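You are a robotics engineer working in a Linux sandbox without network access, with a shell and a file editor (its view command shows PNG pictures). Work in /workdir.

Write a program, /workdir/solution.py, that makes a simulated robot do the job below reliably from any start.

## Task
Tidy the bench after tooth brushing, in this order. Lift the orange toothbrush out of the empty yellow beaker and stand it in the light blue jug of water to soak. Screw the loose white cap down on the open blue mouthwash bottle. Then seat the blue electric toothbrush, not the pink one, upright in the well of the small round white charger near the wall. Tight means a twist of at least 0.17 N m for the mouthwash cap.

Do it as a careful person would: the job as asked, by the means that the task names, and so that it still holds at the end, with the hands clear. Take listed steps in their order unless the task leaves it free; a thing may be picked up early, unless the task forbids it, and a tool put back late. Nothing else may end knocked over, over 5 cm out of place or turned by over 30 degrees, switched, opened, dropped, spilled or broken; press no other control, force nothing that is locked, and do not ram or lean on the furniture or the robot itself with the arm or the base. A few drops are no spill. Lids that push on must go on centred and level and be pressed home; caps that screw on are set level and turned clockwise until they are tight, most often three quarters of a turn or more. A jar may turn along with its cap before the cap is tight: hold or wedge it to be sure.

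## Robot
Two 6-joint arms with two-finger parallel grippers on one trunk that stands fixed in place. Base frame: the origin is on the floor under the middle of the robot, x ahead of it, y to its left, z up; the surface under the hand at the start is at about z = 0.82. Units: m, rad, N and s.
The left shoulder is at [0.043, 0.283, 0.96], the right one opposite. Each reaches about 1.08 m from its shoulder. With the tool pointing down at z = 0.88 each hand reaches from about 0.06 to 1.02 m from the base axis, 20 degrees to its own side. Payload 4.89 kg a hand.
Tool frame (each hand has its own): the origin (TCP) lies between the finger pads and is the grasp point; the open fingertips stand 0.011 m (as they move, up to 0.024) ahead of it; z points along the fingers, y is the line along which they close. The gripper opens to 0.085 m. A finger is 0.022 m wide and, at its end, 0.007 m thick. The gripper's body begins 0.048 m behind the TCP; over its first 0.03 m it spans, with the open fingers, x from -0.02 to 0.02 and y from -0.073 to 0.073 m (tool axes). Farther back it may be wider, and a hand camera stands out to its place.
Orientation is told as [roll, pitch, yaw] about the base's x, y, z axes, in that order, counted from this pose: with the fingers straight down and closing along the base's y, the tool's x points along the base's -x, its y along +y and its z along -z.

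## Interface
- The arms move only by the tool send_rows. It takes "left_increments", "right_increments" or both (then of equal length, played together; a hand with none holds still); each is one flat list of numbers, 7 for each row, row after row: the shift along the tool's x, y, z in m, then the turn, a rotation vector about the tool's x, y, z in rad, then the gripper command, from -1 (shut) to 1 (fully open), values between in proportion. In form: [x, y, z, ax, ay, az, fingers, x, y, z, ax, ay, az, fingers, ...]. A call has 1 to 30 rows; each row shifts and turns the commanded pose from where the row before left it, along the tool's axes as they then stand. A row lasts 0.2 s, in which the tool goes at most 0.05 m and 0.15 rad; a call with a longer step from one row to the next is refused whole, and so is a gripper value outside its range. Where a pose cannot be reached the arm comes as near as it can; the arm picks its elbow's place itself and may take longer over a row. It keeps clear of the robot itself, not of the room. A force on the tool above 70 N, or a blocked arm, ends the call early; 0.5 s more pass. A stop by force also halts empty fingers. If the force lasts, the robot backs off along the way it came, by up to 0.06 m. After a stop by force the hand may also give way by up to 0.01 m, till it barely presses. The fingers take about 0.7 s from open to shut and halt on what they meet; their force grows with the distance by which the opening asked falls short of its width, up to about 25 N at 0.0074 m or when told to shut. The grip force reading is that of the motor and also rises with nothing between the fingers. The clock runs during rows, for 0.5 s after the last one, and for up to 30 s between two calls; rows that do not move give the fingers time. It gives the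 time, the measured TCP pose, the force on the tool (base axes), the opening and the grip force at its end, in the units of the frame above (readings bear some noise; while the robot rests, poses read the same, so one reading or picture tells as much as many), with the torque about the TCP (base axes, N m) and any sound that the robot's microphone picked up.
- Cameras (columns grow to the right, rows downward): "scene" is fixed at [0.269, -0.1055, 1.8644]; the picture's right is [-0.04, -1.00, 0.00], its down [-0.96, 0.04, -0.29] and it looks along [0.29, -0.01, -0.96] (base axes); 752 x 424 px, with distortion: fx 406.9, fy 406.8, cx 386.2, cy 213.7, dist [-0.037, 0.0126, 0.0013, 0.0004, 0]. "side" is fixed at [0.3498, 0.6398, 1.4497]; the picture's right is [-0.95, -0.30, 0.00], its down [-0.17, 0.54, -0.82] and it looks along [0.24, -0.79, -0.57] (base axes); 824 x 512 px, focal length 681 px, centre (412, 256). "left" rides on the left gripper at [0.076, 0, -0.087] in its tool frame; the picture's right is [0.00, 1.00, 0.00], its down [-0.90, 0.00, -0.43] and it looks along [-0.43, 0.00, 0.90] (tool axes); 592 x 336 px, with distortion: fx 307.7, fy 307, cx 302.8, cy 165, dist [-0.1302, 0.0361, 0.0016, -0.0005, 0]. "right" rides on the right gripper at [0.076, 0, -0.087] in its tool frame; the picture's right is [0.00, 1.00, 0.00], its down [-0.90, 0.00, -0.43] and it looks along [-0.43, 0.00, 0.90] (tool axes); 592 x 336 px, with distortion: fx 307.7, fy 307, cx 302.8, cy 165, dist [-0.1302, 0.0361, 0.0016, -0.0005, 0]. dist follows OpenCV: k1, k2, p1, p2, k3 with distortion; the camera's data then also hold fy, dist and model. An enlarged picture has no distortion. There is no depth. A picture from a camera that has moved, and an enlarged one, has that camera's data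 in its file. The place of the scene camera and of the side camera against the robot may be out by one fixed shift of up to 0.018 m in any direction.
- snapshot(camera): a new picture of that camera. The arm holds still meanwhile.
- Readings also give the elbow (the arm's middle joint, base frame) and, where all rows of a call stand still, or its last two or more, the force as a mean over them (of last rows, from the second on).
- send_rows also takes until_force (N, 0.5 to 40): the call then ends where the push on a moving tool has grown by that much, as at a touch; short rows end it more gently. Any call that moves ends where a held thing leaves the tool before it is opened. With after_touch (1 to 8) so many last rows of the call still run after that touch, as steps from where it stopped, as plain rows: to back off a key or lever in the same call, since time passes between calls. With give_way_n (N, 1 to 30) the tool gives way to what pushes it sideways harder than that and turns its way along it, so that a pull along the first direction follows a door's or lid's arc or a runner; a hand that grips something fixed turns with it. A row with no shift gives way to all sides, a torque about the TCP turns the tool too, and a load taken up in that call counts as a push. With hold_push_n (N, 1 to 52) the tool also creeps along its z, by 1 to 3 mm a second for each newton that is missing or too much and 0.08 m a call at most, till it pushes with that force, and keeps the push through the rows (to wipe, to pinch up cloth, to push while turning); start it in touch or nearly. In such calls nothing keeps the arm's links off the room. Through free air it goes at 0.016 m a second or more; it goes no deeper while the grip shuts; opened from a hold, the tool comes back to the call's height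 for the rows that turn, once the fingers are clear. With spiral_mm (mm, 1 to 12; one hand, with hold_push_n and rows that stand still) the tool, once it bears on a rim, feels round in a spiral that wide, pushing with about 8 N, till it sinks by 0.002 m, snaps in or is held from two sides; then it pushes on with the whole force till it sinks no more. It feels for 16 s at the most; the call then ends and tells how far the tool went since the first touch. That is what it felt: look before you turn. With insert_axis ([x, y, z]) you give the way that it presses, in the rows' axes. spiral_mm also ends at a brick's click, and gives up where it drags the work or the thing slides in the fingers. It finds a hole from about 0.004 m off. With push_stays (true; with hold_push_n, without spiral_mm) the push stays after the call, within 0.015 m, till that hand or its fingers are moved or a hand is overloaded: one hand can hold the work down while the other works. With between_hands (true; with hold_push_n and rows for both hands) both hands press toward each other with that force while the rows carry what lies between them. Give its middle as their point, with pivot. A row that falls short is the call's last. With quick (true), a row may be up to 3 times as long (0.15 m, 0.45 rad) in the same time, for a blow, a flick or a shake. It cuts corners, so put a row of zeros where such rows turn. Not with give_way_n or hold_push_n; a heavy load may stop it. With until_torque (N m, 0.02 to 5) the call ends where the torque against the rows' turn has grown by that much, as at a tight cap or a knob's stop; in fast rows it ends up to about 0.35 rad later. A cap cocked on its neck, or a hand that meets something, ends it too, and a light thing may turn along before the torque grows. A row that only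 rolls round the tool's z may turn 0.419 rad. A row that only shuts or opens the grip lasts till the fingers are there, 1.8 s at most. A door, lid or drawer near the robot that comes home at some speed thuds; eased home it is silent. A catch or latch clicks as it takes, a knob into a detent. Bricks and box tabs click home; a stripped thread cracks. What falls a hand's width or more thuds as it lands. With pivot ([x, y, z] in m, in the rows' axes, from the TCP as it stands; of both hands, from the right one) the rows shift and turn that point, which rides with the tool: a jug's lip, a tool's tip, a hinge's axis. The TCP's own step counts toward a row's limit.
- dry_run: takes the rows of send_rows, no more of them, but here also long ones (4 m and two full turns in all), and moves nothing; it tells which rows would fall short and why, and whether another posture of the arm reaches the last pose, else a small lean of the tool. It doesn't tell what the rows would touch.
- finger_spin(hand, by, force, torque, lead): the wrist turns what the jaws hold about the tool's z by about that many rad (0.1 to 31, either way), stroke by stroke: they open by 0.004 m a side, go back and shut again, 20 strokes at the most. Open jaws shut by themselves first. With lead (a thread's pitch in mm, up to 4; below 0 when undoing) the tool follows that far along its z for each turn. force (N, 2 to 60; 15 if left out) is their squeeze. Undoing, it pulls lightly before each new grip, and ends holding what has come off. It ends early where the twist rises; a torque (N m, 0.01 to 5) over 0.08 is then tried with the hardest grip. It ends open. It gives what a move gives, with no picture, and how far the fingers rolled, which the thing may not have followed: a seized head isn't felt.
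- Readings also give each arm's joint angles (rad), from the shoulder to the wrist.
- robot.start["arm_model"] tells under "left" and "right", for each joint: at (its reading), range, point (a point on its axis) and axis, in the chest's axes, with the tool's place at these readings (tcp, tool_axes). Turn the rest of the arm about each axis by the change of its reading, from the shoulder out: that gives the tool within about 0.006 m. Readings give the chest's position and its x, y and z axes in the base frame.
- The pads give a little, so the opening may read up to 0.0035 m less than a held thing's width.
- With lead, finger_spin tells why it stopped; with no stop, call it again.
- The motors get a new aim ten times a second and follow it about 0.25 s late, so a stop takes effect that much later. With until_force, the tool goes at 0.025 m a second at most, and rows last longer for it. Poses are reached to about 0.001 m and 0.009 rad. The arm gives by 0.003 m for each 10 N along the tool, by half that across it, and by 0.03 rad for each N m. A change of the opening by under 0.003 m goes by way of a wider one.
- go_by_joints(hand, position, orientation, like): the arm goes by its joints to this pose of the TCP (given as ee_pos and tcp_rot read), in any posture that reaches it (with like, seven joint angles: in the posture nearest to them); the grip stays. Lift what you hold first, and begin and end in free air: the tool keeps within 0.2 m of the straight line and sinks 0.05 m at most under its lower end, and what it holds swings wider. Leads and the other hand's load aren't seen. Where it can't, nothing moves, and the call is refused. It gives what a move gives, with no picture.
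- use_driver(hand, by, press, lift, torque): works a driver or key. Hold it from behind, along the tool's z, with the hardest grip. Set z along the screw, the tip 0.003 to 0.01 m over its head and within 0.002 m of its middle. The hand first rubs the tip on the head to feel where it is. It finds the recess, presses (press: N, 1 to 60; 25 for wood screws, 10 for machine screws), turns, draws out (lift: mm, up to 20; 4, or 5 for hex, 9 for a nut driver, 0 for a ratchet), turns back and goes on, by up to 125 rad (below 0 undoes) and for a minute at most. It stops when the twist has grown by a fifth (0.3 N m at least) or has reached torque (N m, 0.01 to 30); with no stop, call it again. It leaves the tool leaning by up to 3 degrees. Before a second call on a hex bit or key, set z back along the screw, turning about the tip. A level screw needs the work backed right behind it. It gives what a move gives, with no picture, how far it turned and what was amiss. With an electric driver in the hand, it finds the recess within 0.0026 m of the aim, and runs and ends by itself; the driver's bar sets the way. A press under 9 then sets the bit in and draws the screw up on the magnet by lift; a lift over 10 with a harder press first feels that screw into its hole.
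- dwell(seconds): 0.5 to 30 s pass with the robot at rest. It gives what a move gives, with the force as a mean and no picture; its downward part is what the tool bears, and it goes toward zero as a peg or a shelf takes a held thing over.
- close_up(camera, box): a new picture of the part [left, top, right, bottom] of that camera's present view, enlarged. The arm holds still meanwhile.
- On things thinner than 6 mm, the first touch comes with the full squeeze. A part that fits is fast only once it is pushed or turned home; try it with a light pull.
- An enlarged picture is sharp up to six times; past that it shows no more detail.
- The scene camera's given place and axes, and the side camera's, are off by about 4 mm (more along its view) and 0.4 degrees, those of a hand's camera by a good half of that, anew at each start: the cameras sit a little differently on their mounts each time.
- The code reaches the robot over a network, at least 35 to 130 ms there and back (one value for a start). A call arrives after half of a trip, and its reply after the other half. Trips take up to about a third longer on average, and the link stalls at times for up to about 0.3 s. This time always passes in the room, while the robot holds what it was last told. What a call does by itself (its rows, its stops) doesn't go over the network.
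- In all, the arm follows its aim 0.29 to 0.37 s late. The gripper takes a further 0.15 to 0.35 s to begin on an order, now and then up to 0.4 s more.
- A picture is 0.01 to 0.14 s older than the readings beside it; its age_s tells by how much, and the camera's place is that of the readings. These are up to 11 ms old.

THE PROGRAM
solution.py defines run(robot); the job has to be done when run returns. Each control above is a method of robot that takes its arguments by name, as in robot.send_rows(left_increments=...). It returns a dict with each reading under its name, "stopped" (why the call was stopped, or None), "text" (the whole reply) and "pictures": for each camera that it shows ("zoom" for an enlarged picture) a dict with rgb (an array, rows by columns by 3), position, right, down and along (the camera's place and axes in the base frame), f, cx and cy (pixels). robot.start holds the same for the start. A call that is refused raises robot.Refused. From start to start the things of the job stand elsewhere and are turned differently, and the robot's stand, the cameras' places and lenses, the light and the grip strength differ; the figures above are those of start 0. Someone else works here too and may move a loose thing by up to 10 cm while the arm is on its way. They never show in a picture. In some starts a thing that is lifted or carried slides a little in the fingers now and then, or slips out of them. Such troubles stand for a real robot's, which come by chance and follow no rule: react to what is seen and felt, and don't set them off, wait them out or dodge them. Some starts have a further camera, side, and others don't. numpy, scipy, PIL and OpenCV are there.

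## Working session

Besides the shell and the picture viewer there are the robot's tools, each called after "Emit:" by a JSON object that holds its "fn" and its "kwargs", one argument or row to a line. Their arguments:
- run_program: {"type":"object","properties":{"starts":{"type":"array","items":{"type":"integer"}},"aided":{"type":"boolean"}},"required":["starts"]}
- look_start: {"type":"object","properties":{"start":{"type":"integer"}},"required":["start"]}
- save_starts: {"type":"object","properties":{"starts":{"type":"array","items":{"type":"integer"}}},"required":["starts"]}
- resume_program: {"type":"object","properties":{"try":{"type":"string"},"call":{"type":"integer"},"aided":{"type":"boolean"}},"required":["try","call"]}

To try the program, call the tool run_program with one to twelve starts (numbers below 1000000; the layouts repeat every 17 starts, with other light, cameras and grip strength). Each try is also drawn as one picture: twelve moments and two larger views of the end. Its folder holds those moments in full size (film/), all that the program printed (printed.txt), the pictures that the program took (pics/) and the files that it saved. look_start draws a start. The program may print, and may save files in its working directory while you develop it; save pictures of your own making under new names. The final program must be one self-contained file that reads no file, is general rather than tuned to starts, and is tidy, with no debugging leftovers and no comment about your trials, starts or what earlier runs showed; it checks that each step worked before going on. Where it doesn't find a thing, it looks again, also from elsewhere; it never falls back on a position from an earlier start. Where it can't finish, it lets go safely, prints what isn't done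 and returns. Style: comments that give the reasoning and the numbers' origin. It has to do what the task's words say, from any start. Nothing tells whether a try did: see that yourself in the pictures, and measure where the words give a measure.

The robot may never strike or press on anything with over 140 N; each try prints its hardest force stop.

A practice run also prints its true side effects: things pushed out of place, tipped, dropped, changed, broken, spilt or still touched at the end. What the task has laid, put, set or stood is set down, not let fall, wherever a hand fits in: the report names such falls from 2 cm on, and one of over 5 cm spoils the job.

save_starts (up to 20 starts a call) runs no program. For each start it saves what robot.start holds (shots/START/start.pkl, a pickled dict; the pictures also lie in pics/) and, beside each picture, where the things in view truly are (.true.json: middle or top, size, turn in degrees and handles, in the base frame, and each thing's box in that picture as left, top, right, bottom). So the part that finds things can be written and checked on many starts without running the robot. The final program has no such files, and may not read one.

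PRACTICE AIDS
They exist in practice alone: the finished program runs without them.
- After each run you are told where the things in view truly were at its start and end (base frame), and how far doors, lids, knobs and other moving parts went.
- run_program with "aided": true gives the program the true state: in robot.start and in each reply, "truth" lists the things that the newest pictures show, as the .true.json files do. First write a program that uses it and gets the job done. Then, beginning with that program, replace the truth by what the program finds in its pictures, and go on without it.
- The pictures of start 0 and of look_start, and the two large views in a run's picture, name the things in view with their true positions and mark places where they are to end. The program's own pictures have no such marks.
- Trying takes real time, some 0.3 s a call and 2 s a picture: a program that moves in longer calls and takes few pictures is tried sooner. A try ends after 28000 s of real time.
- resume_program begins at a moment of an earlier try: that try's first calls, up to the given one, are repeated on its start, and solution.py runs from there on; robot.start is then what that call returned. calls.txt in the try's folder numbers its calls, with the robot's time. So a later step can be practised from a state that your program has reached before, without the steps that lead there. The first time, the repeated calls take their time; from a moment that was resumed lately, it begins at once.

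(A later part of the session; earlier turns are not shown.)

```bash
cd /workdir; sed -n 1,420p solution.py
```

```text
"""Tidy the bench after tooth brushing.

The hand cameras first survey the bench; their pictures give the rough places of the
things and a map of all else, round which every move is planned. Then, in this order:

1. The orange toothbrush is lifted off the beaker and lowered into the jug till it stands.
2. One hand holds the open mouthwash bottle while the other sets the cap on it and turns
   it till the wrists feel the twist that counts as tight; a light pull proves the thread.
3. The blue electric toothbrush is lowered into the charger's well till it stands.

Each thing is measured again close up just before it is gripped or entered, since someone
may have moved it, and a held brush is measured too, since it may slide in the fingers.
A step that fails puts back what it holds and is tried again after a new survey.
Units are m, rad, N and s, in the robot's base frame.
"""
import contextlib
import functools
import itertools
import re
from typing import NamedTuple

import cv2
import numpy as np
from scipy import ndimage
from scipy.optimize import least_squares
from scipy.sparse.csgraph import dijkstra
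from scipy.spatial import KDTree
from scipy.spatial.distance import cdist
from scipy.spatial.transform import Rotation

# ---------------------------------------------------------------------------
# Geometry. A pose is (x, y, z, yaw, pitch): the fingers always close along a
# level line. Pitch 0 points them down; a positive pitch points them toward the
# heading `yaw` with the camera underneath, a negative one away from it with
# the camera on top.
# ---------------------------------------------------------------------------
deg = np.radians
UP = np.array([0.0, 0.0, 1.0])
FINGERS_DOWN = np.diag([-1.0, 1.0, -1.0])
BENCH = 0.82                                # height of the bench, from the brief
FULL_OPEN = 0.085
CAMERA_AT = np.array([0.076, 0.0, -0.087])  # hand camera in the tool frame
CAMERA_SQUINT = deg(25.5)                   # its view leans this far toward the fingers


class Trouble(Exception):
    """A step did not go as planned; the message says what was seen or felt."""


def unit(v):
    v = np.asarray(v, float)
    return v / np.linalg.norm(v, axis=-1, keepdims=True)


def turn(axis, angle):
    """Rotation matrix about an axis, or a stack of them for an array of angles."""
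    return Rotation.from_rotvec(np.multiply.outer(angle, np.asarray(axis, float))).as_matrix()


def angle_about(axis, a, b):
    """The signed turn about `axis` that takes a to b."""
    def dot(u, v):
        return np.sum(u * v, -1)
    return np.arctan2(dot(np.cross(a, b), axis), dot(a, b) - dot(a, axis) * dot(b, axis))


def wrap(angle):
    return (angle + np.pi) % (2 * np.pi) - np.pi


def heading(angle):
    return np.array([np.cos(angle), np.sin(angle), 0.0])


def bearing(v):
    return np.arctan2(v[1], v[0])


def apart(a, b):
    """Level distance between two places."""
    return float(np.hypot(a[0] - b[0], a[1] - b[1]))


def make_pose(point, yaw, pitch):
    return np.array([*point, yaw, pitch], float)


def tool_axes(pose):
    pose = np.asarray(pose)
    return turn(UP, pose[..., 3]) @ turn([0, 1, 0], -pose[..., 4]) @ FINGERS_DOWN


def shifted(pose, by):
    return pose + np.concatenate([by, np.zeros_like(by)[..., :2]], -1)


def raised(pose, by):
    return shifted(pose, by * UP)


def backed(pose, by):
    """The pose drawn back along its own fingers."""
    return shifted(pose, -by * tool_axes(pose)[..., 2])


def camera_axes(pose):
    """Columns: the hand picture's right, its down, and the line of sight."""
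    return tool_axes(pose) @ turn([0, 1, 0], -CAMERA_SQUINT) @ turn(UP, np.pi / 2)


def view_pose(target, distance, yaw, slant):
    """The hand camera looks at `target`, its view slanted off plumb toward `yaw`."""
    pose = make_pose(target, yaw, slant - CAMERA_SQUINT)
    sight = np.sin(slant) * heading(yaw) - np.cos(slant) * UP
    return shifted(pose, -distance * sight - tool_axes(pose) @ CAMERA_AT)


def dense(way, step, swing):
    """Poses along straight legs through `way`, at most `step` m and `swing` rad apart."""
    out = [way[0]]
    for a, b in zip(way, way[1:]):
        count = max(np.linalg.norm((b - a)[:3]) / step, np.linalg.norm((b - a)[3:]) / swing)
        out.extend(np.linspace(a, b, int(np.ceil(max(count, 1))) + 1)[1:])
    return np.array(out)


# ---------------------------------------------------------------------------
# Clearance. The robot is a cloud of balls (x, y, z, radius); the things on the
# bench are upright posts (x, y, radius, top).
# ---------------------------------------------------------------------------
ROOMY = 0.04        # a gap beyond which more is no better
ENOUGH = 0.018      # a gap at which a place is as good as one in the open
NARROW = 0.004      # the least gap to pass: a little more than the map's error


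def beads(a, b, radius, gap=None):
    count = int(np.linalg.norm(np.subtract(b, a)) / (gap or 0.8 * radius)) + 2
    return np.c_[np.linspace(a, b, count), np.full(count, radius)]


def dots(points):
    """Each point as a cloud of one ball of no size."""
    return np.c_[points, np.zeros(len(points))][:, None]


def fingertip(width):
    """How far the tips stand ahead of the TCP: the linkage swings them forward as it shuts."""
    return np.interp(width, [0.03, 0.04, 0.06, 0.085], [0.024, 0.023, 0.019, 0.011])


@functools.lru_cache
def hand_balls(width):
    """The hand's outline in the tool frame, as measured in side and front views of it."""
    tip, half = fingertip(width), width / 2
    parts = [beads([0, 0, -0.125], [0, 0, -0.2], 0.042),              # body and flange
             beads([0, -0.022, -0.072], [0, 0.022, -0.072], 0.026),    # palm
             beads([-0.044, 0, -0.098], [-0.044, 0, -0.106], 0.024),   # cable box
             beads([0.04, 0, -0.12], [0.07, 0, -0.105], 0.008, 0.015),  # camera stalk
             [[0.081, 0, -0.098, 0.021]]]                              # camera
    for side in (1, -1):
        for x in (-0.005, 0.005):
            pad, root = [x, side * (half + 0.006), tip - 0.006], [x, side * (half + 0.007), tip - 0.036]
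            joint, knuckle = [x, side * (half + 0.022), tip - 0.05], [x, side * 0.058, tip - 0.092]
            parts += [beads(pad, root, 0.007, 0.011), beads(joint, knuckle, 0.012, 0.015),
                      [[x, side * (half + 0.007), tip - 0.048, 0.012]]]
    return np.vstack(parts)


def place(balls, origins, axes):
    """The balls carried to each of a stack of frames."""
    centres = np.einsum('nij,kj->nki', axes, balls[:, :3]) + origins[:, None]
    return np.concatenate([centres, np.broadcast_to(balls[:, 3:], centres.shape[:2] + (1,))], 2)


def nearby(balls, places, radii):
    """Which places come within ROOMY of the box around the balls; the rest need no test."""
    corners = balls.reshape(-1, 4)[:, :places.shape[1]]
    reach = (radii + balls[..., 3].max() + ROOMY)[:, None]
    return ((places > corners.min(0) - reach) & (places < corners.max(0) + reach)).all(1)


def gap_to_posts(balls, posts):
    posts = np.array(posts, float).reshape(-1, 4)
    x, y, radius, top = posts[nearby(balls, posts[:, :2], posts[:, 2])].T
    side, over = np.hypot(balls[..., :1] - x, balls[..., 1:2] - y) - radius, balls[..., 2:3] - top
    gap = np.where((side > 0) & (over > 0), np.hypot(side, over), np.maximum(side, over))
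    return (gap - balls[..., 3:]).min((-1, -2), initial=ROOMY)


def gap_to_balls(balls, others):
    others = others[nearby(balls, others[:, :3], others[:, 3])]
    gaps = cdist(balls.reshape(-1, 4)[:, :3], others[:, :3])
    gaps -= others[:, 3]
    return (gaps.min(1, initial=1).reshape(balls.shape[:-1]) - balls[..., 3]).min(-1, initial=ROOMY)


def clusters(points, cell, least):
    """The groups of at least `least` points whose cells touch, the largest first."""
    if len(points) < least:
        return []
    cells = ((points - points.min(0)) / cell).astype(int)
    filled = np.zeros(cells.max(0) + 1, bool)
    filled[tuple(cells.T)] = True
    labels = ndimage.label(filled, np.ones((3, 3, 3)))[0][tuple(cells.T)]
    sizes = np.bincount(labels)
    return [points[labels == label] for label in np.argsort(-sizes) if sizes[label] >= least]


class Linkage:
    """One arm's kinematics, from the arm_model that the robot gives."""
    JOINTS = [0, 1, 3, 4, 5, 6]             # the third of the seven readings is a dummy

    def __init__(self, model, chest):
        self.home, self.limits = np.array(model['at'])[self.JOINTS], np.array(model['range'])[self.JOINTS]
        self.points = p = np.array(model['point'])[self.JOINTS] + chest
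        self.axes = a = unit(np.array(model['axis'])[self.JOINTS])
        self.tcp = np.array(model['tcp']) + chest
        self.tool = Rotation.from_matrix(np.array(model['tool_axes']).T).as_matrix()
        self.wrist = w = p[4] + a[4] * ((p[5] - p[4]) @ a[4])    # where the last two axes cross
        elbow = p[2] + a[1] * ((p[1] - p[2]) @ a[1])

        def beyond(start, end):             # a joint's housing ends past the crossing of the axes
            return end + 0.018 * unit(end - start)
        # Upper arm and forearm are drawn as wide as the berth that the robot itself gives them.
        self.links = {1: np.vstack([beads(p[1], elbow, 0.1, 0.04), beads(elbow, p[2], 0.1, 0.04)]),
                      2: beads(p[2], p[3], 0.055),
                      3: beads(beyond(p[4], p[3]), p[4], 0.046),
                      4: np.vstack([beads(beyond(w, p[4]), w, 0.046), beads(p[5], beyond(p[5], w), 0.046)])}

    def balls(self, joints):
        axes, origins, out = np.tile(np.eye(3), (len(joints), 1, 1)), np.zeros((len(joints), 3)), []
        for i in range(5):
            step = turn(self.axes[i], joints[:, i] - self.home[i])
            origins = origins + np.einsum('nij,nj->ni', axes, self.points[i] - step @ self.points[i])
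            axes = axes @ step
            if i in self.links:
                out.append(place(self.links[i], origins, axes))
        return np.concatenate(out, 1)

    def solve(self, poses):
        """Joint angles for the poses in the posture of the start, and the room each has to spare."""
        p, a, across = self.points, self.axes, self.axes[1]

        def flat(v, axis):
            return v - np.multiply.outer(v @ axis, axis)
        spin = tool_axes(poses) @ self.tool.T
        # The wrist keeps a fixed offset from the plane of the arm, which gives the first joint.
        wrist = poses[:, :3] + spin @ (self.wrist - self.tcp) - p[0]
        offset = across @ (self.wrist - p[0]) / np.linalg.norm(flat(wrist, a[0]), axis=1)
        side = np.sign(angle_about(a[0], across, self.wrist - p[0]))
        base = angle_about(a[0], across, wrist) - side * np.arccos(offset.clip(-1, 1))
        undo = turn(a[0], -base)
        wrist, spin = np.einsum('nij,nj->ni', undo, wrist) + p[0], undo @ spin
        # The next three joints are parallel: their sum points the fifth axis square to the tool.
        total = angle_about(across, np.cross(across, a[5]), np.cross(across, spin @ a[5]))
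        reach = flat(wrist - turn(across, total) @ (self.wrist - p[4]) - p[1], across)
        upper, fore = flat(p[2] - p[1], across), flat(p[4] - p[2], across)
        bend = angle_about(across, upper, fore)
        cosine = (np.sum(reach ** 2, 1) - upper @ upper - fore @ fore) / (2 * np.sqrt(upper @ upper * (fore @ fore)))
        elbow = np.sign(bend) * np.arccos(cosine.clip(-1, 1)) - bend
        shoulder = angle_about(across, upper + turn(across, elbow) @ fore, reach)
        spin = turn(across, -total) @ spin
        fifth = angle_about(a[4], a[5], spin @ a[5])
        sixth = angle_about(a[5], a[4], turn(a[4], -fifth) @ spin @ a[4])
        joints = self.home + np.c_[base, shoulder, elbow * np.sign(across @ a[2]),
                                   (total - shoulder - elbow) * np.sign(across @ a[3]), fifth, sixth]
        middle = self.limits.mean(1)
        joints = wrap(joints - middle) + middle
        # Stay off the stops and off the singular postures: wrist over the base, fifth
        # joint straight, elbow straight. An angle counts as it would 0.3 m from its joint.
        stops = np.minimum(joints - self.limits[:, 0], self.limits[:, 1] - joints).min(1)
        angle = np.min([stops - 0.1, 0.75 - np.abs(offset), np.abs(np.sin(joints[:, 4])) - 0.22], 0)
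        stretch = np.linalg.norm(upper) + np.linalg.norm(fore) - np.linalg.norm(reach, axis=1)
        return joints, np.minimum(0.3 * angle, stretch - 0.005)

    def unwound(self, poses):
        """The poses with their yaw counted as the wrist rolls, so that no turn between them passes its stop."""
        rolled = (self.solve(poses)[0] - self.home)[:, [0, 5]] @ (self.axes[[0, 5]] @ UP)
        rolled += bearing(self.tool[:, 1]) - np.pi / 2
        return np.c_[poses[:, :3], rolled + wrap(poses[:, 3] - rolled), poses[:, 4]]


class Room:
    """What stands where: a map of the bench, and named posts for the things of the job."""
    CELL, CORNER, SHAPE = 0.006, np.array([0.05, -0.84, BENCH]), (195, 281, 70)
    MAST = (-0.02, 0.0, 0.06, 2.0)          # the robot's own camera mast

    def __init__(self):
        self.posts, self.points = {}, np.zeros((0, 3))
        self.wall, self.distance = np.inf, np.ones((1, 1, 1))

    def reset(self, points):
        """Begin anew with the points of a survey; the farthest of them lie on the wall."""
        self.posts, self.points = {}, points
        self.wall = np.median(points[points[:, 0] > np.percentile(points[:, 0], 99.5) - 0.04, 0])

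    def stand(self, thing, spot):
        self.posts[thing.name] = [(*spot[:2], *post) for post in thing.outline]

    def lay(self, rod, line):
        self.posts[rod.name] = [(x, y, r, z + r) for x, y, z, r in line.balls(rod)]

    def chart(self):
        """Map the points that belong to no named post; all that lies under a point counts as solid."""
        # Matching smears a thing's edge by up to 0.012 m, even the thinnest to 0.025 m from
        # its middle, and it raises the bench a little beside a thing.
        posts = [(x, y, max(radius, 0.013), top) for group in self.posts.values() for x, y, radius, top in group]
        gaps = np.concatenate([gap_to_posts(dots(part), posts) for part in np.array_split(self.points, 30)])
        points = self.points[gaps > np.where(self.points[:, 2] < BENCH + 0.03, 0.03, 0.012)]
        # The stray points that are left come in specks of half the size of a brush head at most.
        self.points = points = np.vstack(clusters(points, 0.006, 60))
        cells = np.round((points - self.CORNER) / self.CELL).astype(int)
        cells = cells[((cells >= 0) & (cells < self.SHAPE)).all(1)]
        tops = np.full(self.SHAPE[:2], -1)
        np.maximum.at(tops, tuple(cells[:, :2].T), cells[:, 2])
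        # The nearest solid cell lies in a cell's own layer or in one below.
        layers = np.arange(self.SHAPE[2], dtype=np.float32)
        level = np.dstack([cv2.distanceTransform(np.uint8(tops < z), cv2.DIST_L2, cv2.DIST_MASK_PRECISE)
                           for z in layers])
        self.distance = self.CELL * np.dstack([np.hypot(level[..., :n], z - layers[:n]).min(2)
                                               for n, z in enumerate(layers, 1)])

    def gap(self, balls, skip=()):
        cells = np.moveaxis((balls[..., :3] - self.CORNER) / self.CELL, -1, 0)
        gap = (ndimage.map_coordinates(self.distance, cells, order=1, mode='nearest') - balls[..., 3]).min(-1)
        posts = [post for name, group in self.posts.items() if name not in skip for post in group]
        gap = np.minimum(gap, gap_to_posts(balls, [self.MAST, *posts]))
        if 'bench' not in skip:
            # The bench's height is known far better than the places of the things.
            gap = np.minimum(gap, (balls[..., 2] - balls[..., 3]).min(-1) - BENCH + 0.015)
        # The shelf stands 0.12 m out from the wall, its underside 0.43 m above the bench. It is
        # drawn larger, since the wall's points are the farthest seen and lie up to 0.012 m too deep.
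        to_wall = self.wall - balls[..., 0]
        to_shelf = np.hypot((to_wall - 0.135).clip(0), (BENCH + 0.425 - balls[..., 2]).clip(0))
        return np.minimum(gap, (np.minimum(to_wall, to_shelf) - balls[..., 3]).min(-1))


# ---------------------------------------------------------------------------
# Motion
# ---------------------------------------------------------------------------
class Link:
    """The line to the robot, with its newest readings."""

    def __init__(self, robot):
        self.robot, self.readings = robot, robot.start

    def call(self, name, **arguments):
        try:
            reply = getattr(self.robot, name)(**arguments)
        except self.robot.Refused as refusal:
            raise Trouble(f'{name} was refused: {refusal}') from refusal
        if 'left_ee_pos' in reply:
            self.readings = reply
        return reply


class Arm:
    def __init__(self, name, link, room):
        self.name, self.link, self.room = name, link, room
        start = link.robot.start
        self.linkage = Linkage(start['arm_model'][name], np.array(start['chest position']))
        self.asked = FULL_OPEN      # the opening last commanded
        self.load = None            # balls of the held thing in the tool frame
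        self.gauge = 0.0            # its width between the pads when they were noted
        self.other = None
        self.trail = []             # the stations passed since it last stood in its berth
        self.mount = np.zeros(6)    # the camera's shift and turn off its stated place
        self.tint = None            # the bench's colour in this camera
        self.side = 1 if name == 'left' else -1

    def read(self, what):
        return np.array(self.link.readings[f'{self.name}_{what}'], float)

    @property
    def width(self):
        return float(self.read('width'))

    @property
    def axes(self):
        return Rotation.from_euler('xyz', self.read('tcp_rot')).as_matrix() @ FINGERS_DOWN

    @property
    def pose(self):
        _, closing, along = self.axes.T
        yaw = bearing(closing) - np.pi / 2
        return make_pose(self.read('ee_pos'), wrap(yaw), np.arctan2(along @ heading(yaw), -along[2]))

    def to_tool(self, point):
        return (np.asarray(point) - self.read('ee_pos')) @ self.axes

    def to_base(self, point):
        return self.read('ee_pos') + np.asarray(point) @ self.axes.T

    # ----- planning -----
    def body(self, poses, width):
        """Balls of the arm and hand at each pose, and the room that the arm itself leaves there."""
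        joints, spare = self.linkage.solve(poses)
        hand = place(hand_balls(width), poses[:, :3], tool_axes(poses))
        base = self.linkage.points[0]
        room = np.minimum(spare, gap_to_posts(hand, [(*base[:2], 0.1, base[2] + 0.08)]))
        return np.concatenate([self.linkage.balls(joints), hand], 1), room

    @functools.lru_cache
    def body_at(self, pose, width):
        return self.body(np.array([pose]), width)[0][0]

    @property
    def balls(self):
        """The arm as it stands."""
        return self.body_at(tuple(self.pose), self.width)

    def bear(self, balls):
        """Note that the hand holds a thing that fills these balls now."""
        self.load, self.gauge = np.c_[self.to_tool(balls[:, :3]), balls[:, 3]], self.width

    def carried(self, poses):
        """Balls of the held thing at each pose; none for an empty hand."""
        return place(np.zeros((0, 4)) if self.load is None else self.load, poses[:, :3], tool_axes(poses))

    def gaps(self, poses, width=None, skip=(), other=None):
```

```bash
cd /workdir; sed -n 421,860p solution.py
```

```text
        """Least distance at each pose to the room and to the other arm; below 0 where out of reach."""
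        balls, room = self.body(poses, width or self.asked or self.width)
        gap = np.minimum(room, self.room.gap(balls, skip))
        if self.load is not None and 'load' not in skip:
            gap = np.minimum(gap, self.room.gap(self.carried(poses), (*skip, 'bench')))
        if 'arm' not in skip:
            # The other arm's place is known exactly, and the balls of both are drawn generously.
            if other is None:
                other = np.vstack([self.other.balls, *self.other.carried(self.other.pose[None])])
            gap = np.minimum(gap, gap_to_balls(np.concatenate([balls, self.carried(poses)], 1), other) + 0.006)
        return gap

    def entry_gaps(self, poses, *details, **options):
        """Least gap on the last 0.06 m to each pose, along the fingers."""
        return np.min([self.gaps(backed(poses, by), *details, **options) for by in (0, 0.03, 0.06)], 0)

    def route(self, goal, narrow):
        """A way from here to the goal as (pose, least gap on the leg to it) for each leg, or None.

        The stations are the two ends, each also drawn back, drawn in and lifted, and a few
        hubs. A leg costs its length, and more the narrower it is. It is taken to be as roomy
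        as its stations till the cheapest way uses it; only then is it tested.
        """
        ends = np.array([self.pose, goal])
        offsets = itertools.product((0, 0.06), (0, 0.08, 0.18), (0, 0.04, 0.1, 0.17, 0.25, 0.33))
        inward = unit((self.linkage.points[0] - ends[:, :3]) * [1, 1, 0])
        stations = self.linkage.unwound(np.vstack([shifted(backed(ends, back), drawn * inward + rise * UP)
                                                   for back, drawn, rise in offsets]))
        # High up and well within reach, the hand can make any turn and the elbow stays off the mast.
        hubs = [make_pose([x, np.clip(y, -0.45, 0.45), 1.25], yaw, pitch)
                for _, y, _, yaw, pitch in np.linspace(*stations[:2], 3) for x in (0.47, 0.58)]
        stations = np.vstack([stations, hubs])
        room = self.gaps(stations)
        least = np.full((len(stations), 1), narrow)
        least[0] = min(narrow, room[0] - 0.002)         # it may begin as narrow as the arm now stands
        gaps = np.minimum.outer(room, room)
        lengths = np.linalg.norm((stations[:, None] - stations) * [1, 1, 1, 0.12, 0.12], axis=2) + 0.02
        alike, tested = np.exp(-lengths / 0.15), np.zeros_like(gaps, bool)
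        while True:
            usable = (gaps >= least) & (tested | (tested.sum() < 150))      # after that many tests, make do
            costs = np.where(usable, lengths * (1 + ((ROOMY - gaps) / 0.012).clip(0) ** 3), np.inf)
            before, path = dijkstra(costs, indices=0, return_predecessors=True)[1], [1]
            if before[1] < 0:
                return None
            while path[0]:
                path.insert(0, before[path[0]])
            legs = list(zip(path, path[1:]))
            untested = [leg for leg in legs if not tested[leg]]
            if not untested:
                balked = self.balks(stations[path])
                if balked is None:
                    return [(stations[b], gaps[a, b]) for a, b in legs]
                gaps[legs[balked]] = -np.inf
            for a, b in untested:
                gaps[a, b], tested[a, b] = self.gaps(dense(stations[[a, b]], 0.015, 0.1)).min(), True
                if gaps[a, b] < min(room[a], room[b]) - 0.01:               # the legs beside it will be no better
                    lengths += 0.1 * np.outer(alike[a], alike[b])

    def balks(self, way):
        """The number of the first leg on which the robot itself says that it would fall short, or None."""
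        count = 30 // (len(way) - 1)
        poses = np.vstack([np.linspace(a, b, count + 1)[1:] for a, b in zip(way, way[1:])])
        text = self.send(self.rows(poses), 'dry_run')['text']
        short = re.search(r'fall short: row (\d+)', text)
        return short and (int(short[1]) - 1) // count

    # ----- moving -----
    def rows(self, poses):
        """The steps from the measured pose through the poses, each along the tool's axes as they then stand."""
        point, axes, rows = self.read('ee_pos'), self.axes, []
        for pose, new in zip(poses, tool_axes(poses)):
            rows.append([*(pose[:3] - point) @ axes, *Rotation.from_matrix(axes.T @ new).as_rotvec()])
            point, axes = pose[:3], new
        return rows

    def send(self, rows, control='send_rows', **options):
        grip = 2 * self.asked / FULL_OPEN - 1
        flat = [float(value) for row in rows for value in (*row, grip)]
        return self.link.call(control, **{f'{self.name}_increments': flat}, **options)

    def follow(self, way, step=0.04, swing=0.13, **options):
        """Play straight legs from the present pose through `way`; returns why it stopped, if it did."""
        poses = dense([make_pose(self.pose[:3], way[0][3] + wrap(self.pose[3] - way[0][3]), self.pose[4]), *way],
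                      step, swing)[1:]
        # A call drifts by up to a fiftieth of its length, but starts from the measured pose. Of 12 steps,
        # or 29 tiny ones, that is little against the gap that set the step. A still row lets the arm settle.
        count = 12 if step > 0.005 else 29
        for first in range(0, len(poses), count):
            part = poses[first:first + count]
            stopped = self.send(self.rows(part) + [np.zeros(6)], **options)['stopped']
            if stopped or self.miss(part[-1]) > 0.007 + step / 4:
                return stopped or 'it fell short'
        return None

    def miss(self, pose):
        """How far the hand is off a pose, a turn counting as it would 0.15 m from the TCP."""
        twist = Rotation.from_matrix(self.axes.T @ tool_axes(pose)).magnitude()
        return max(np.linalg.norm(pose[:3] - self.pose[:3]), 0.15 * twist)

    def move(self, *way, **options):
        stopped = self.follow(way, **options)
        if stopped:
            raise Trouble(f'the {self.name} arm did not arrive: {stopped}')

    def settle(self, pose, within=0.0008):
        """Long moves land 1 to 2 mm off, short ones 0.5 mm: creep onto the pose."""
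        for _ in range(3):
            if self.miss(pose) < within:
                break
            self.move(pose)

    def close_in(self, grip):
        """The last stretch to a grip; a thing that has just been moved into the way gets only a nudge."""
        self.move(grip, step=0.005, until_force=8)
        self.settle(grip)

    def try_travel(self, goal, narrow=NARROW):
        """Go to the goal if there is a clear way; says whether there was."""
        legs = self.route(goal, narrow)
        for station, gap in legs or []:
            self.trail.append(self.pose)
            # Slow down where it is narrow, and with a load.
            step = np.clip(gap + 0.008, 0.012, 0.04 if self.load is None else 0.025)
            way = dense([self.linkage.unwound(self.pose[None])[0], station], step, 3.3 * step)
            self.move(*way[1:], step=1.1 * step, swing=3.6 * step)
        return bool(legs)

    def travel(self, goal):
        self.travel_to_best(goal[None], np.zeros(1))

    def travel_to_best(self, poses, scores, narrow=NARROW):
        """Go to the best of the poses to which there is a way, if need be once the other arm has made room."""
        for _ in range(2):
            left = np.array(scores, float)
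            for _ in range(8):
                best = int(np.argmax(left))
                if left[best] == -np.inf:
                    break
                if self.try_travel(poses[best], narrow):
                    return best
                # What blocks the way to one pose blocks that to its neighbours too.
                left[(np.linalg.norm((poses - poses[best])[:, :3], axis=1) < 0.1)
                     & (np.abs(wrap(poses[:, 3] - poses[best, 3])) < 0.4)] = -np.inf
            if not self.other.make_room():
                break
        raise Trouble(f'there is no clear way for the {self.name} arm')

    @property
    def berth(self):
        """High up and out to its own side, clear of the bench and of the other arm's work."""
        return make_pose([0.35, 0.6 * self.side, 1.2], 0, 0)

    @property
    def parked(self):
        return self.miss(self.berth) < 0.01

    def try_park(self):
        """Go to the berth, backing out the way it came till a way there shows; says whether one did."""
        self.asked, back = FULL_OPEN, self.trail[-10:]
        while not (self.parked or self.try_travel(self.berth)):
            if not back:
                return False
            self.try_travel(back.pop())
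        self.trail = []
        return True

    def make_room(self):
        """Park for the other arm's sake; says whether that changed anything."""
        return self.load is None and not self.parked and self.try_park()

    def park(self):
        if not (self.try_park() or self.other.make_room() and self.try_park()):
            raise Trouble(f'the {self.name} arm finds no way out')

    def rise(self):
        """Straight up: the one way that is safe when the map is out of date."""
        way = np.array([raised(self.pose, by) for by in np.arange(0, 0.16, 0.01)])
        gaps = self.gaps(way)
        free = np.logical_and.accumulate((gaps > min(ROOMY / 2, gaps[0] - 0.002)) & (way[:, 2] < 1.2))
        if free[1]:
            self.move(way[free][-1], step=0.02)

    def set_fingers(self, width):
        self.asked = width
        self.send([np.zeros(6)] * 2)
        return self.width

    def feel_down(self, depth, force):
        """Sink by up to `depth` till the push grows by `force`; says whether it did.

        A stop takes effect 0.3 s late, so rows of 1.2 mm overshoot by under 2 mm.
        """
        return self.follow([raised(self.pose, -depth)], step=0.0012, until_force=force)


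# ---------------------------------------------------------------------------
# The things of the job. Sizes are measured off close pictures of them. Hues are
# in degrees, in pictures balanced so that the bench comes out grey.
# ---------------------------------------------------------------------------
class Colour(NamedTuple):
    hue: float
    spread: float       # half way to the nearest hue on the bench that is not meant
    vivid: float        # least saturation
    lit: float = 0      # its strongest channel in full light, if that outshines the bench's, which is 1

    @property
    def paled(self):
        """Gloss pales a face that is turned to the light; once a thing is found, such faces count too."""
        return self._replace(vivid=0.6 * self.vivid)


class Disc(NamedTuple):
    """A round thing, known by one level circle on it."""
    name: str
    radius: float
    height: float
    shade: str          # the circle's inside against its outside: 'light', 'dark' or 'colour'
    colour: Colour      # None for white or grey
    outline: tuple      # (radius, top) of the posts that cover the thing


class Rod(NamedTuple):
    """A brush. Its foot is the end that it is to stand on; it is gripped near the other."""
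    name: str
    colour: Colour
    radius: float
    length: float
    coloured: tuple     # the stretch that has the colour, counted from the foot
    widths: tuple       # (distance from the foot, width of the colour there)
    balance: float      # where its weight acts, judged by its shape; from the foot
    grip: float         # from the foot
    opening: float      # of the fingers as they come and go
    angles: tuple       # between fingers and brush, the best first
    lean: float         # away from the hand as it is let go


JUG = Disc('jug', 0.0495, BENCH + 0.15, 'colour', Colour(203, 12, 0.14), ((0.052, BENCH + 0.15), (0.09, BENCH + 0.13)))
MOUTH = Disc('bottle', 0.0105, BENCH + 0.108, 'dark', Colour(194, 10, 0.3),
             ((0.022, BENCH + 0.08), (0.015, BENCH + 0.112)))
CAP = Disc('cap', 0.015, BENCH + 0.018, 'light', None, ((0.015, BENCH + 0.018),))
CUP = CAP._replace(radius=0.0125, shade='dark')         # the cap upside down
ON_SIDE = BENCH + 2 * CAP.radius                        # its height as it lies on its side
SHUT_CAP = CAP._replace(name='bottle', height=BENCH + 0.112, outline=MOUTH.outline)
PERCHED_CAP = SHUT_CAP._replace(height=MOUTH.height + CAP.height - BENCH)       # resting on the neck's rim
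WELL = Disc('charger', 0.0168, BENCH + 0.04, 'dark', None, ((0.04, BENCH + 0.055),))
# The orange has a saturation of 0.63 to 0.72; the wooden comb has its hue, but only 0.53.
ORANGE = Rod('orange toothbrush', Colour(29, 8, 0.57, 1.15), radius=0.006, length=0.182, coloured=(0.025, 0.182),
             widths=((0, 0.003), (0.024, 0.003), (0.028, 0.006), (0.076, 0.007), (0.086, 0.012), (0.094, 0.005),
                     (0.117, 0.005), (0.123, 0.013), (0.182, 0.011)),
             balance=0.11, grip=0.157, opening=0.04, angles=(45, 60, 75), lean=6)
ELECTRIC = Rod('electric toothbrush', Colour(214, 9, 0.22), radius=0.0143, length=0.243, coloured=(0, 0.155),
               widths=((0, 0.027), (0.11, 0.029), (0.148, 0.022), (0.158, 0),
                       (0.217, 0), (0.222, 0.008), (0.243, 0.008)),
               balance=0.08, grip=0.138, opening=0.044, angles=(48, 58, 42), lean=0)


# ---------------------------------------------------------------------------
# Pictures. Only the hand cameras are used: they go where the view is clear,
# and the robot can measure their mounting error itself.
# ---------------------------------------------------------------------------
CLIPPED = 245           # of 255; the grain spreads a channel that is overexposed this far down


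def blur(image, sigma):
    return cv2.GaussianBlur(image, (0, 0), sigma)


class View:
    """One picture without its distortion, and where it was taken from."""

    def __init__(self, picture, arm, robot_balls):
        self.arm = arm
        self.stated = (np.array(picture['position'], float),
                       np.column_stack([picture['right'], picture['down'], picture['along']]))
        # The stated centre counts from the picture's corner, OpenCV's from the first pixel's middle.
        self.lens = np.array([[picture['f'], 0, picture['cx'] - 0.5],
                              [0, picture.get('fy', picture['f']), picture['cy'] - 0.5], [0, 0, 1]])
        self.rgb = np.asarray(picture['rgb'], np.float32)[..., :3]
        if picture.get('dist') is not None:
            self.rgb = cv2.undistort(self.rgb, self.lens, np.array(picture['dist'], float))
        self.grey = np.log(self.rgb.mean(2) + 8)         # in logs, edges look alike in any light
        self.clear = np.ones_like(self.grey)             # 0 where the robot hides the room
        self.clear[:2], self.clear[-2:], self.clear[:, :2], self.clear[:, -2:] = 0, 0, 0, 0
        for ball, depth in zip(robot_balls, self.local(robot_balls[:, :3])[:, 2]):
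            if depth > ball[3] + 0.01:
                centre = self.pixels(ball[:3]).clip(-9999, 9999).astype(int)
                cv2.circle(self.clear, tuple(centre.tolist()), int(self.lens[0, 0] * (ball[3] + 0.003) / depth), 0, -1)

    def shows(self, colour):
        """How well each pixel matches a colour, from 0 to 1, once the bench is made grey."""
        rgb = blur(self.rgb, 0.7)
        balanced = rgb / self.arm.tint
        # An overexposed channel reads too low, which turns orange into yellow. It is taken to be as bright as
        # the brightest, and as the colour is in full light where the green is less than the yellow beaker's.
        lit = np.float32(colour.lit if colour else 0) * (balanced[..., 1:2] < 0.88)
        balanced = np.where(rgb > CLIPPED, np.maximum(balanced.max(2, keepdims=True), lit), balanced)
        hue, saturation, _ = cv2.split(cv2.cvtColor(balanced, cv2.COLOR_RGB2HSV))
        if colour is None:
            return ((0.22 - saturation) / 0.1).clip(0, 1)
        off = np.abs((hue - colour.hue + 180) % 360 - 180)
        return ((colour.spread - off) / 4 + 0.5).clip(0, 1) * ((saturation - colour.vivid) / 0.12 + 0.5).clip(0, 1)

    def frame(self, mount=None):
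        (position, axes), mount = self.stated, self.arm.mount if mount is None else mount
        return position + axes @ mount[:3], axes @ Rotation.from_rotvec(mount[3:]).as_matrix()

    @property
    def position(self):
        return self.frame()[0]

    def local(self, points):
        position, axes = self.frame()
        return (np.asarray(points) - position) @ axes

    def pixels(self, points):
        seen = self.local(points) @ self.lens.T
        return seen[..., :2] / np.maximum(seen[..., 2:], 1e-6)

    def rays(self, pixels, mount=None):
        pixels = np.asarray(pixels, float)
        flat = np.concatenate([pixels, np.ones_like(pixels[..., :1])], -1)
        return flat @ np.linalg.inv(self.lens).T @ self.frame(mount)[1].T

    def at_height(self, pixels, height, mount=None):
        position, rays = self.frame(mount)[0], self.rays(pixels, mount)
        return position + rays * ((height - position[2]) / rays[..., 2])[..., None]

    def on(self, grid, image):
        """The image as it lies on a plane in the room."""
        position, axes = self.frame()
        warp = self.lens @ axes.T @ np.column_stack([grid.across, grid.down, grid.corner - position])
        return cv2.warpPerspective(image, warp, grid.size, flags=cv2.INTER_LINEAR | cv2.WARP_INVERSE_MAP)


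class Grid:
    """A raster of square cells on a plane; by default level, columns along x and rows along y."""

    def __init__(self, middle, extent, cell, across=(1, 0, 0), down=(0, 1, 0)):
        self.cell, self.across, self.down = cell, cell * np.array(across, float), cell * np.array(down, float)
        self.size = tuple(2 * int(round(e / cell)) + 1 for e in np.broadcast_to(extent, 2))
        self.corner = np.asarray(middle, float) - self.size[0] // 2 * self.across - self.size[1] // 2 * self.down

    def point(self, row, column):
        return self.corner + np.multiply.outer(row, self.down) + np.multiply.outer(column, self.across)


def peak(score):
    """Row and column of the highest score, to a fraction of a cell, and that score."""
    index = np.array(np.unravel_index(np.argmax(score), score.shape))
    best, fine = float(score[tuple(index)]), index.astype(float)
    for axis, step in enumerate(np.eye(2, dtype=int)):
        if 0 < index[axis] < score.shape[axis] - 1:
            before, after = score[tuple(index - step)], score[tuple(index + step)]
            fine[axis] += (after - before) / (2 * (2 * best - before - after) + 1e-12)
    return (*fine, best)


def calibrate(views):
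    """The camera's shift and turn off its stated place, from the bench's marbling.

    The stated place is some 2 mm and 0.25 degrees off. Views with the hand turned
    different ways then disagree on where a patch of bench lies; the true mount is
    the one that makes them agree.
    """
    grid, half, slack = Grid([0.5, np.mean([v.position[1] for v in views]), BENCH], (0.25, 0.45), 0.001), 20, 10
    plans = []
    for view in views:
        grey, clear = view.on(grid, view.grey), view.on(grid, view.clear)
        marbling = blur(grey, 1.2) - blur(grey, 7)
        # Marbling is faint. Strong contrast belongs to things, which stand off the plane.
        spoilt = ((np.abs(marbling) > 0.12) | (clear < 1)).astype(np.uint8)
        plans.append((marbling, cv2.dilate(spoilt, np.ones((2 * half + 5,) * 2, np.uint8))))
    matches, edge = [], half + slack
    for (a, (first, spoilt_a)), (b, (second, spoilt_b)) in itertools.combinations(zip(views, plans), 2):
        spots = []
        for r, c in itertools.product(range(edge, grid.size[1] - edge, 30), range(edge, grid.size[0] - edge, 30)):
            if not (spoilt_a[r, c] or spoilt_b[r, c]):
                row, column, score = peak(cv2.matchTemplate(second[r - edge:r + edge, c - edge:c + edge],
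                                                            first[r - half:r + half, c - half:c + half],
                                                            cv2.TM_CCOEFF_NORMED))
                if score > 0.6:
                    spots.append([grid.point(r, c), grid.point(r + row - slack, c + column - slack)])
        if spots:
            matches.append((a, a.pixels(np.array(spots)[:, 0]), b, b.pixels(np.array(spots)[:, 1])))
    spread = np.array([0.0025] * 3 + [deg(0.25)] * 3)

    def misfit(unknown):
        gaps = [a.at_height(in_a, BENCH, unknown * spread) - b.at_height(in_b, BENCH, unknown * spread)
                for a, in_a, b, in_b in matches]
        return np.concatenate([*(gap[:, :2].ravel() / 0.002 for gap in gaps), unknown])
    fit = least_squares(misfit, np.zeros(6), loss='soft_l1', f_scale=0.5)
    return fit.x * spread


def stereo(a, b):
    """Heights of what view a shows, from a view b taken level beside it.

    Laid flat on the bench, the two pictures differ only where something stands
    off it: by base * h / (H - h) along the line between the cameras, H being their
    height. Returns the grid and a height for each cell, NaN where there is no match.
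    """
    base, above, cell = apart(a.position, b.position), a.position[2] - BENCH, 0.0018
    along = heading(bearing(b.position - a.position))
    # Search from the floor up to 0.31 m above the bench.
    least, most = (int(base * h / (above - h) / cell) for h in (-BENCH - 0.1, 0.31))
    grid = Grid(a.at_height(a.lens[:2, 2], BENCH) - along * most * cell / 2, (0.55 + most * cell / 2, 0.45), cell,
                along, np.cross(UP, along))
    plans, clear = [], [view.on(grid, view.clear) >= 1 for view in (a, b)]
    for seed, view in enumerate((a, b)):
        logs = np.log(view.rgb + 8)
        plan = view.on(grid, logs - np.median(logs[view.clear > 0], 0)) * 90 + 170
        noise = np.random.default_rng(seed).integers(0, 255, plan.shape)    # hidden parts must match nothing
        plans.append(np.where(clear[seed][..., None], plan, noise).clip(0, 255).astype(np.uint8))
    matcher = cv2.StereoSGBM_create(least, (most - least) // 16 * 16 + 16, 5, P1=150, P2=1200, disp12MaxDiff=1,
                                    preFilterCap=31, uniquenessRatio=15, speckleWindowSize=40, speckleRange=2)
    shift = matcher.compute(*plans) / 16
    rows, columns = np.indices(shift.shape)
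    sound = (shift >= least) & clear[0] & clear[1][rows, (columns - shift).astype(int).clip(0, grid.size[0] - 1)]
    return grid, np.where(sound, BENCH + above * shift * cell / (base + shift * cell), np.nan).astype(np.float32)


def surface_points(row):
    """Points on whatever stands on the bench, from a row of views.

    One pair alone makes stray points. A point is kept where two pairs or more
    agree on it, and more agree than see through it to something lower.
    """
    pairs = [(a.position, *stereo(a, b)) for a, b in [*zip(row, row[1:]), *zip(row[1:], row)]]
    points = []
    for eye, grid, heights in pairs:
        rows, columns = np.nonzero(heights > BENCH + 0.012)
        shares = (eye[2] - heights[rows, columns]) / (eye[2] - BENCH)
        points.append(eye + (grid.point(rows, columns) - eye) * shares[:, None])
    points = np.vstack(points)
    points = points[np.unique((points / 0.003).astype(int) @ [1, 2000, 4000000], return_index=True)[1]]
    agree, doubt = np.zeros((2, len(points)))
    for eye, grid, heights in pairs:
        flat = eye + (points - eye) * ((eye[2] - BENCH) / (eye[2] - points[:, 2:]))
        cells = [(flat - grid.corner) @ step / grid.cell ** 2 for step in (grid.down, grid.across)]
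        highest = cv2.dilate(np.nan_to_num(heights, nan=-1), np.ones((3, 3), np.uint8))
```

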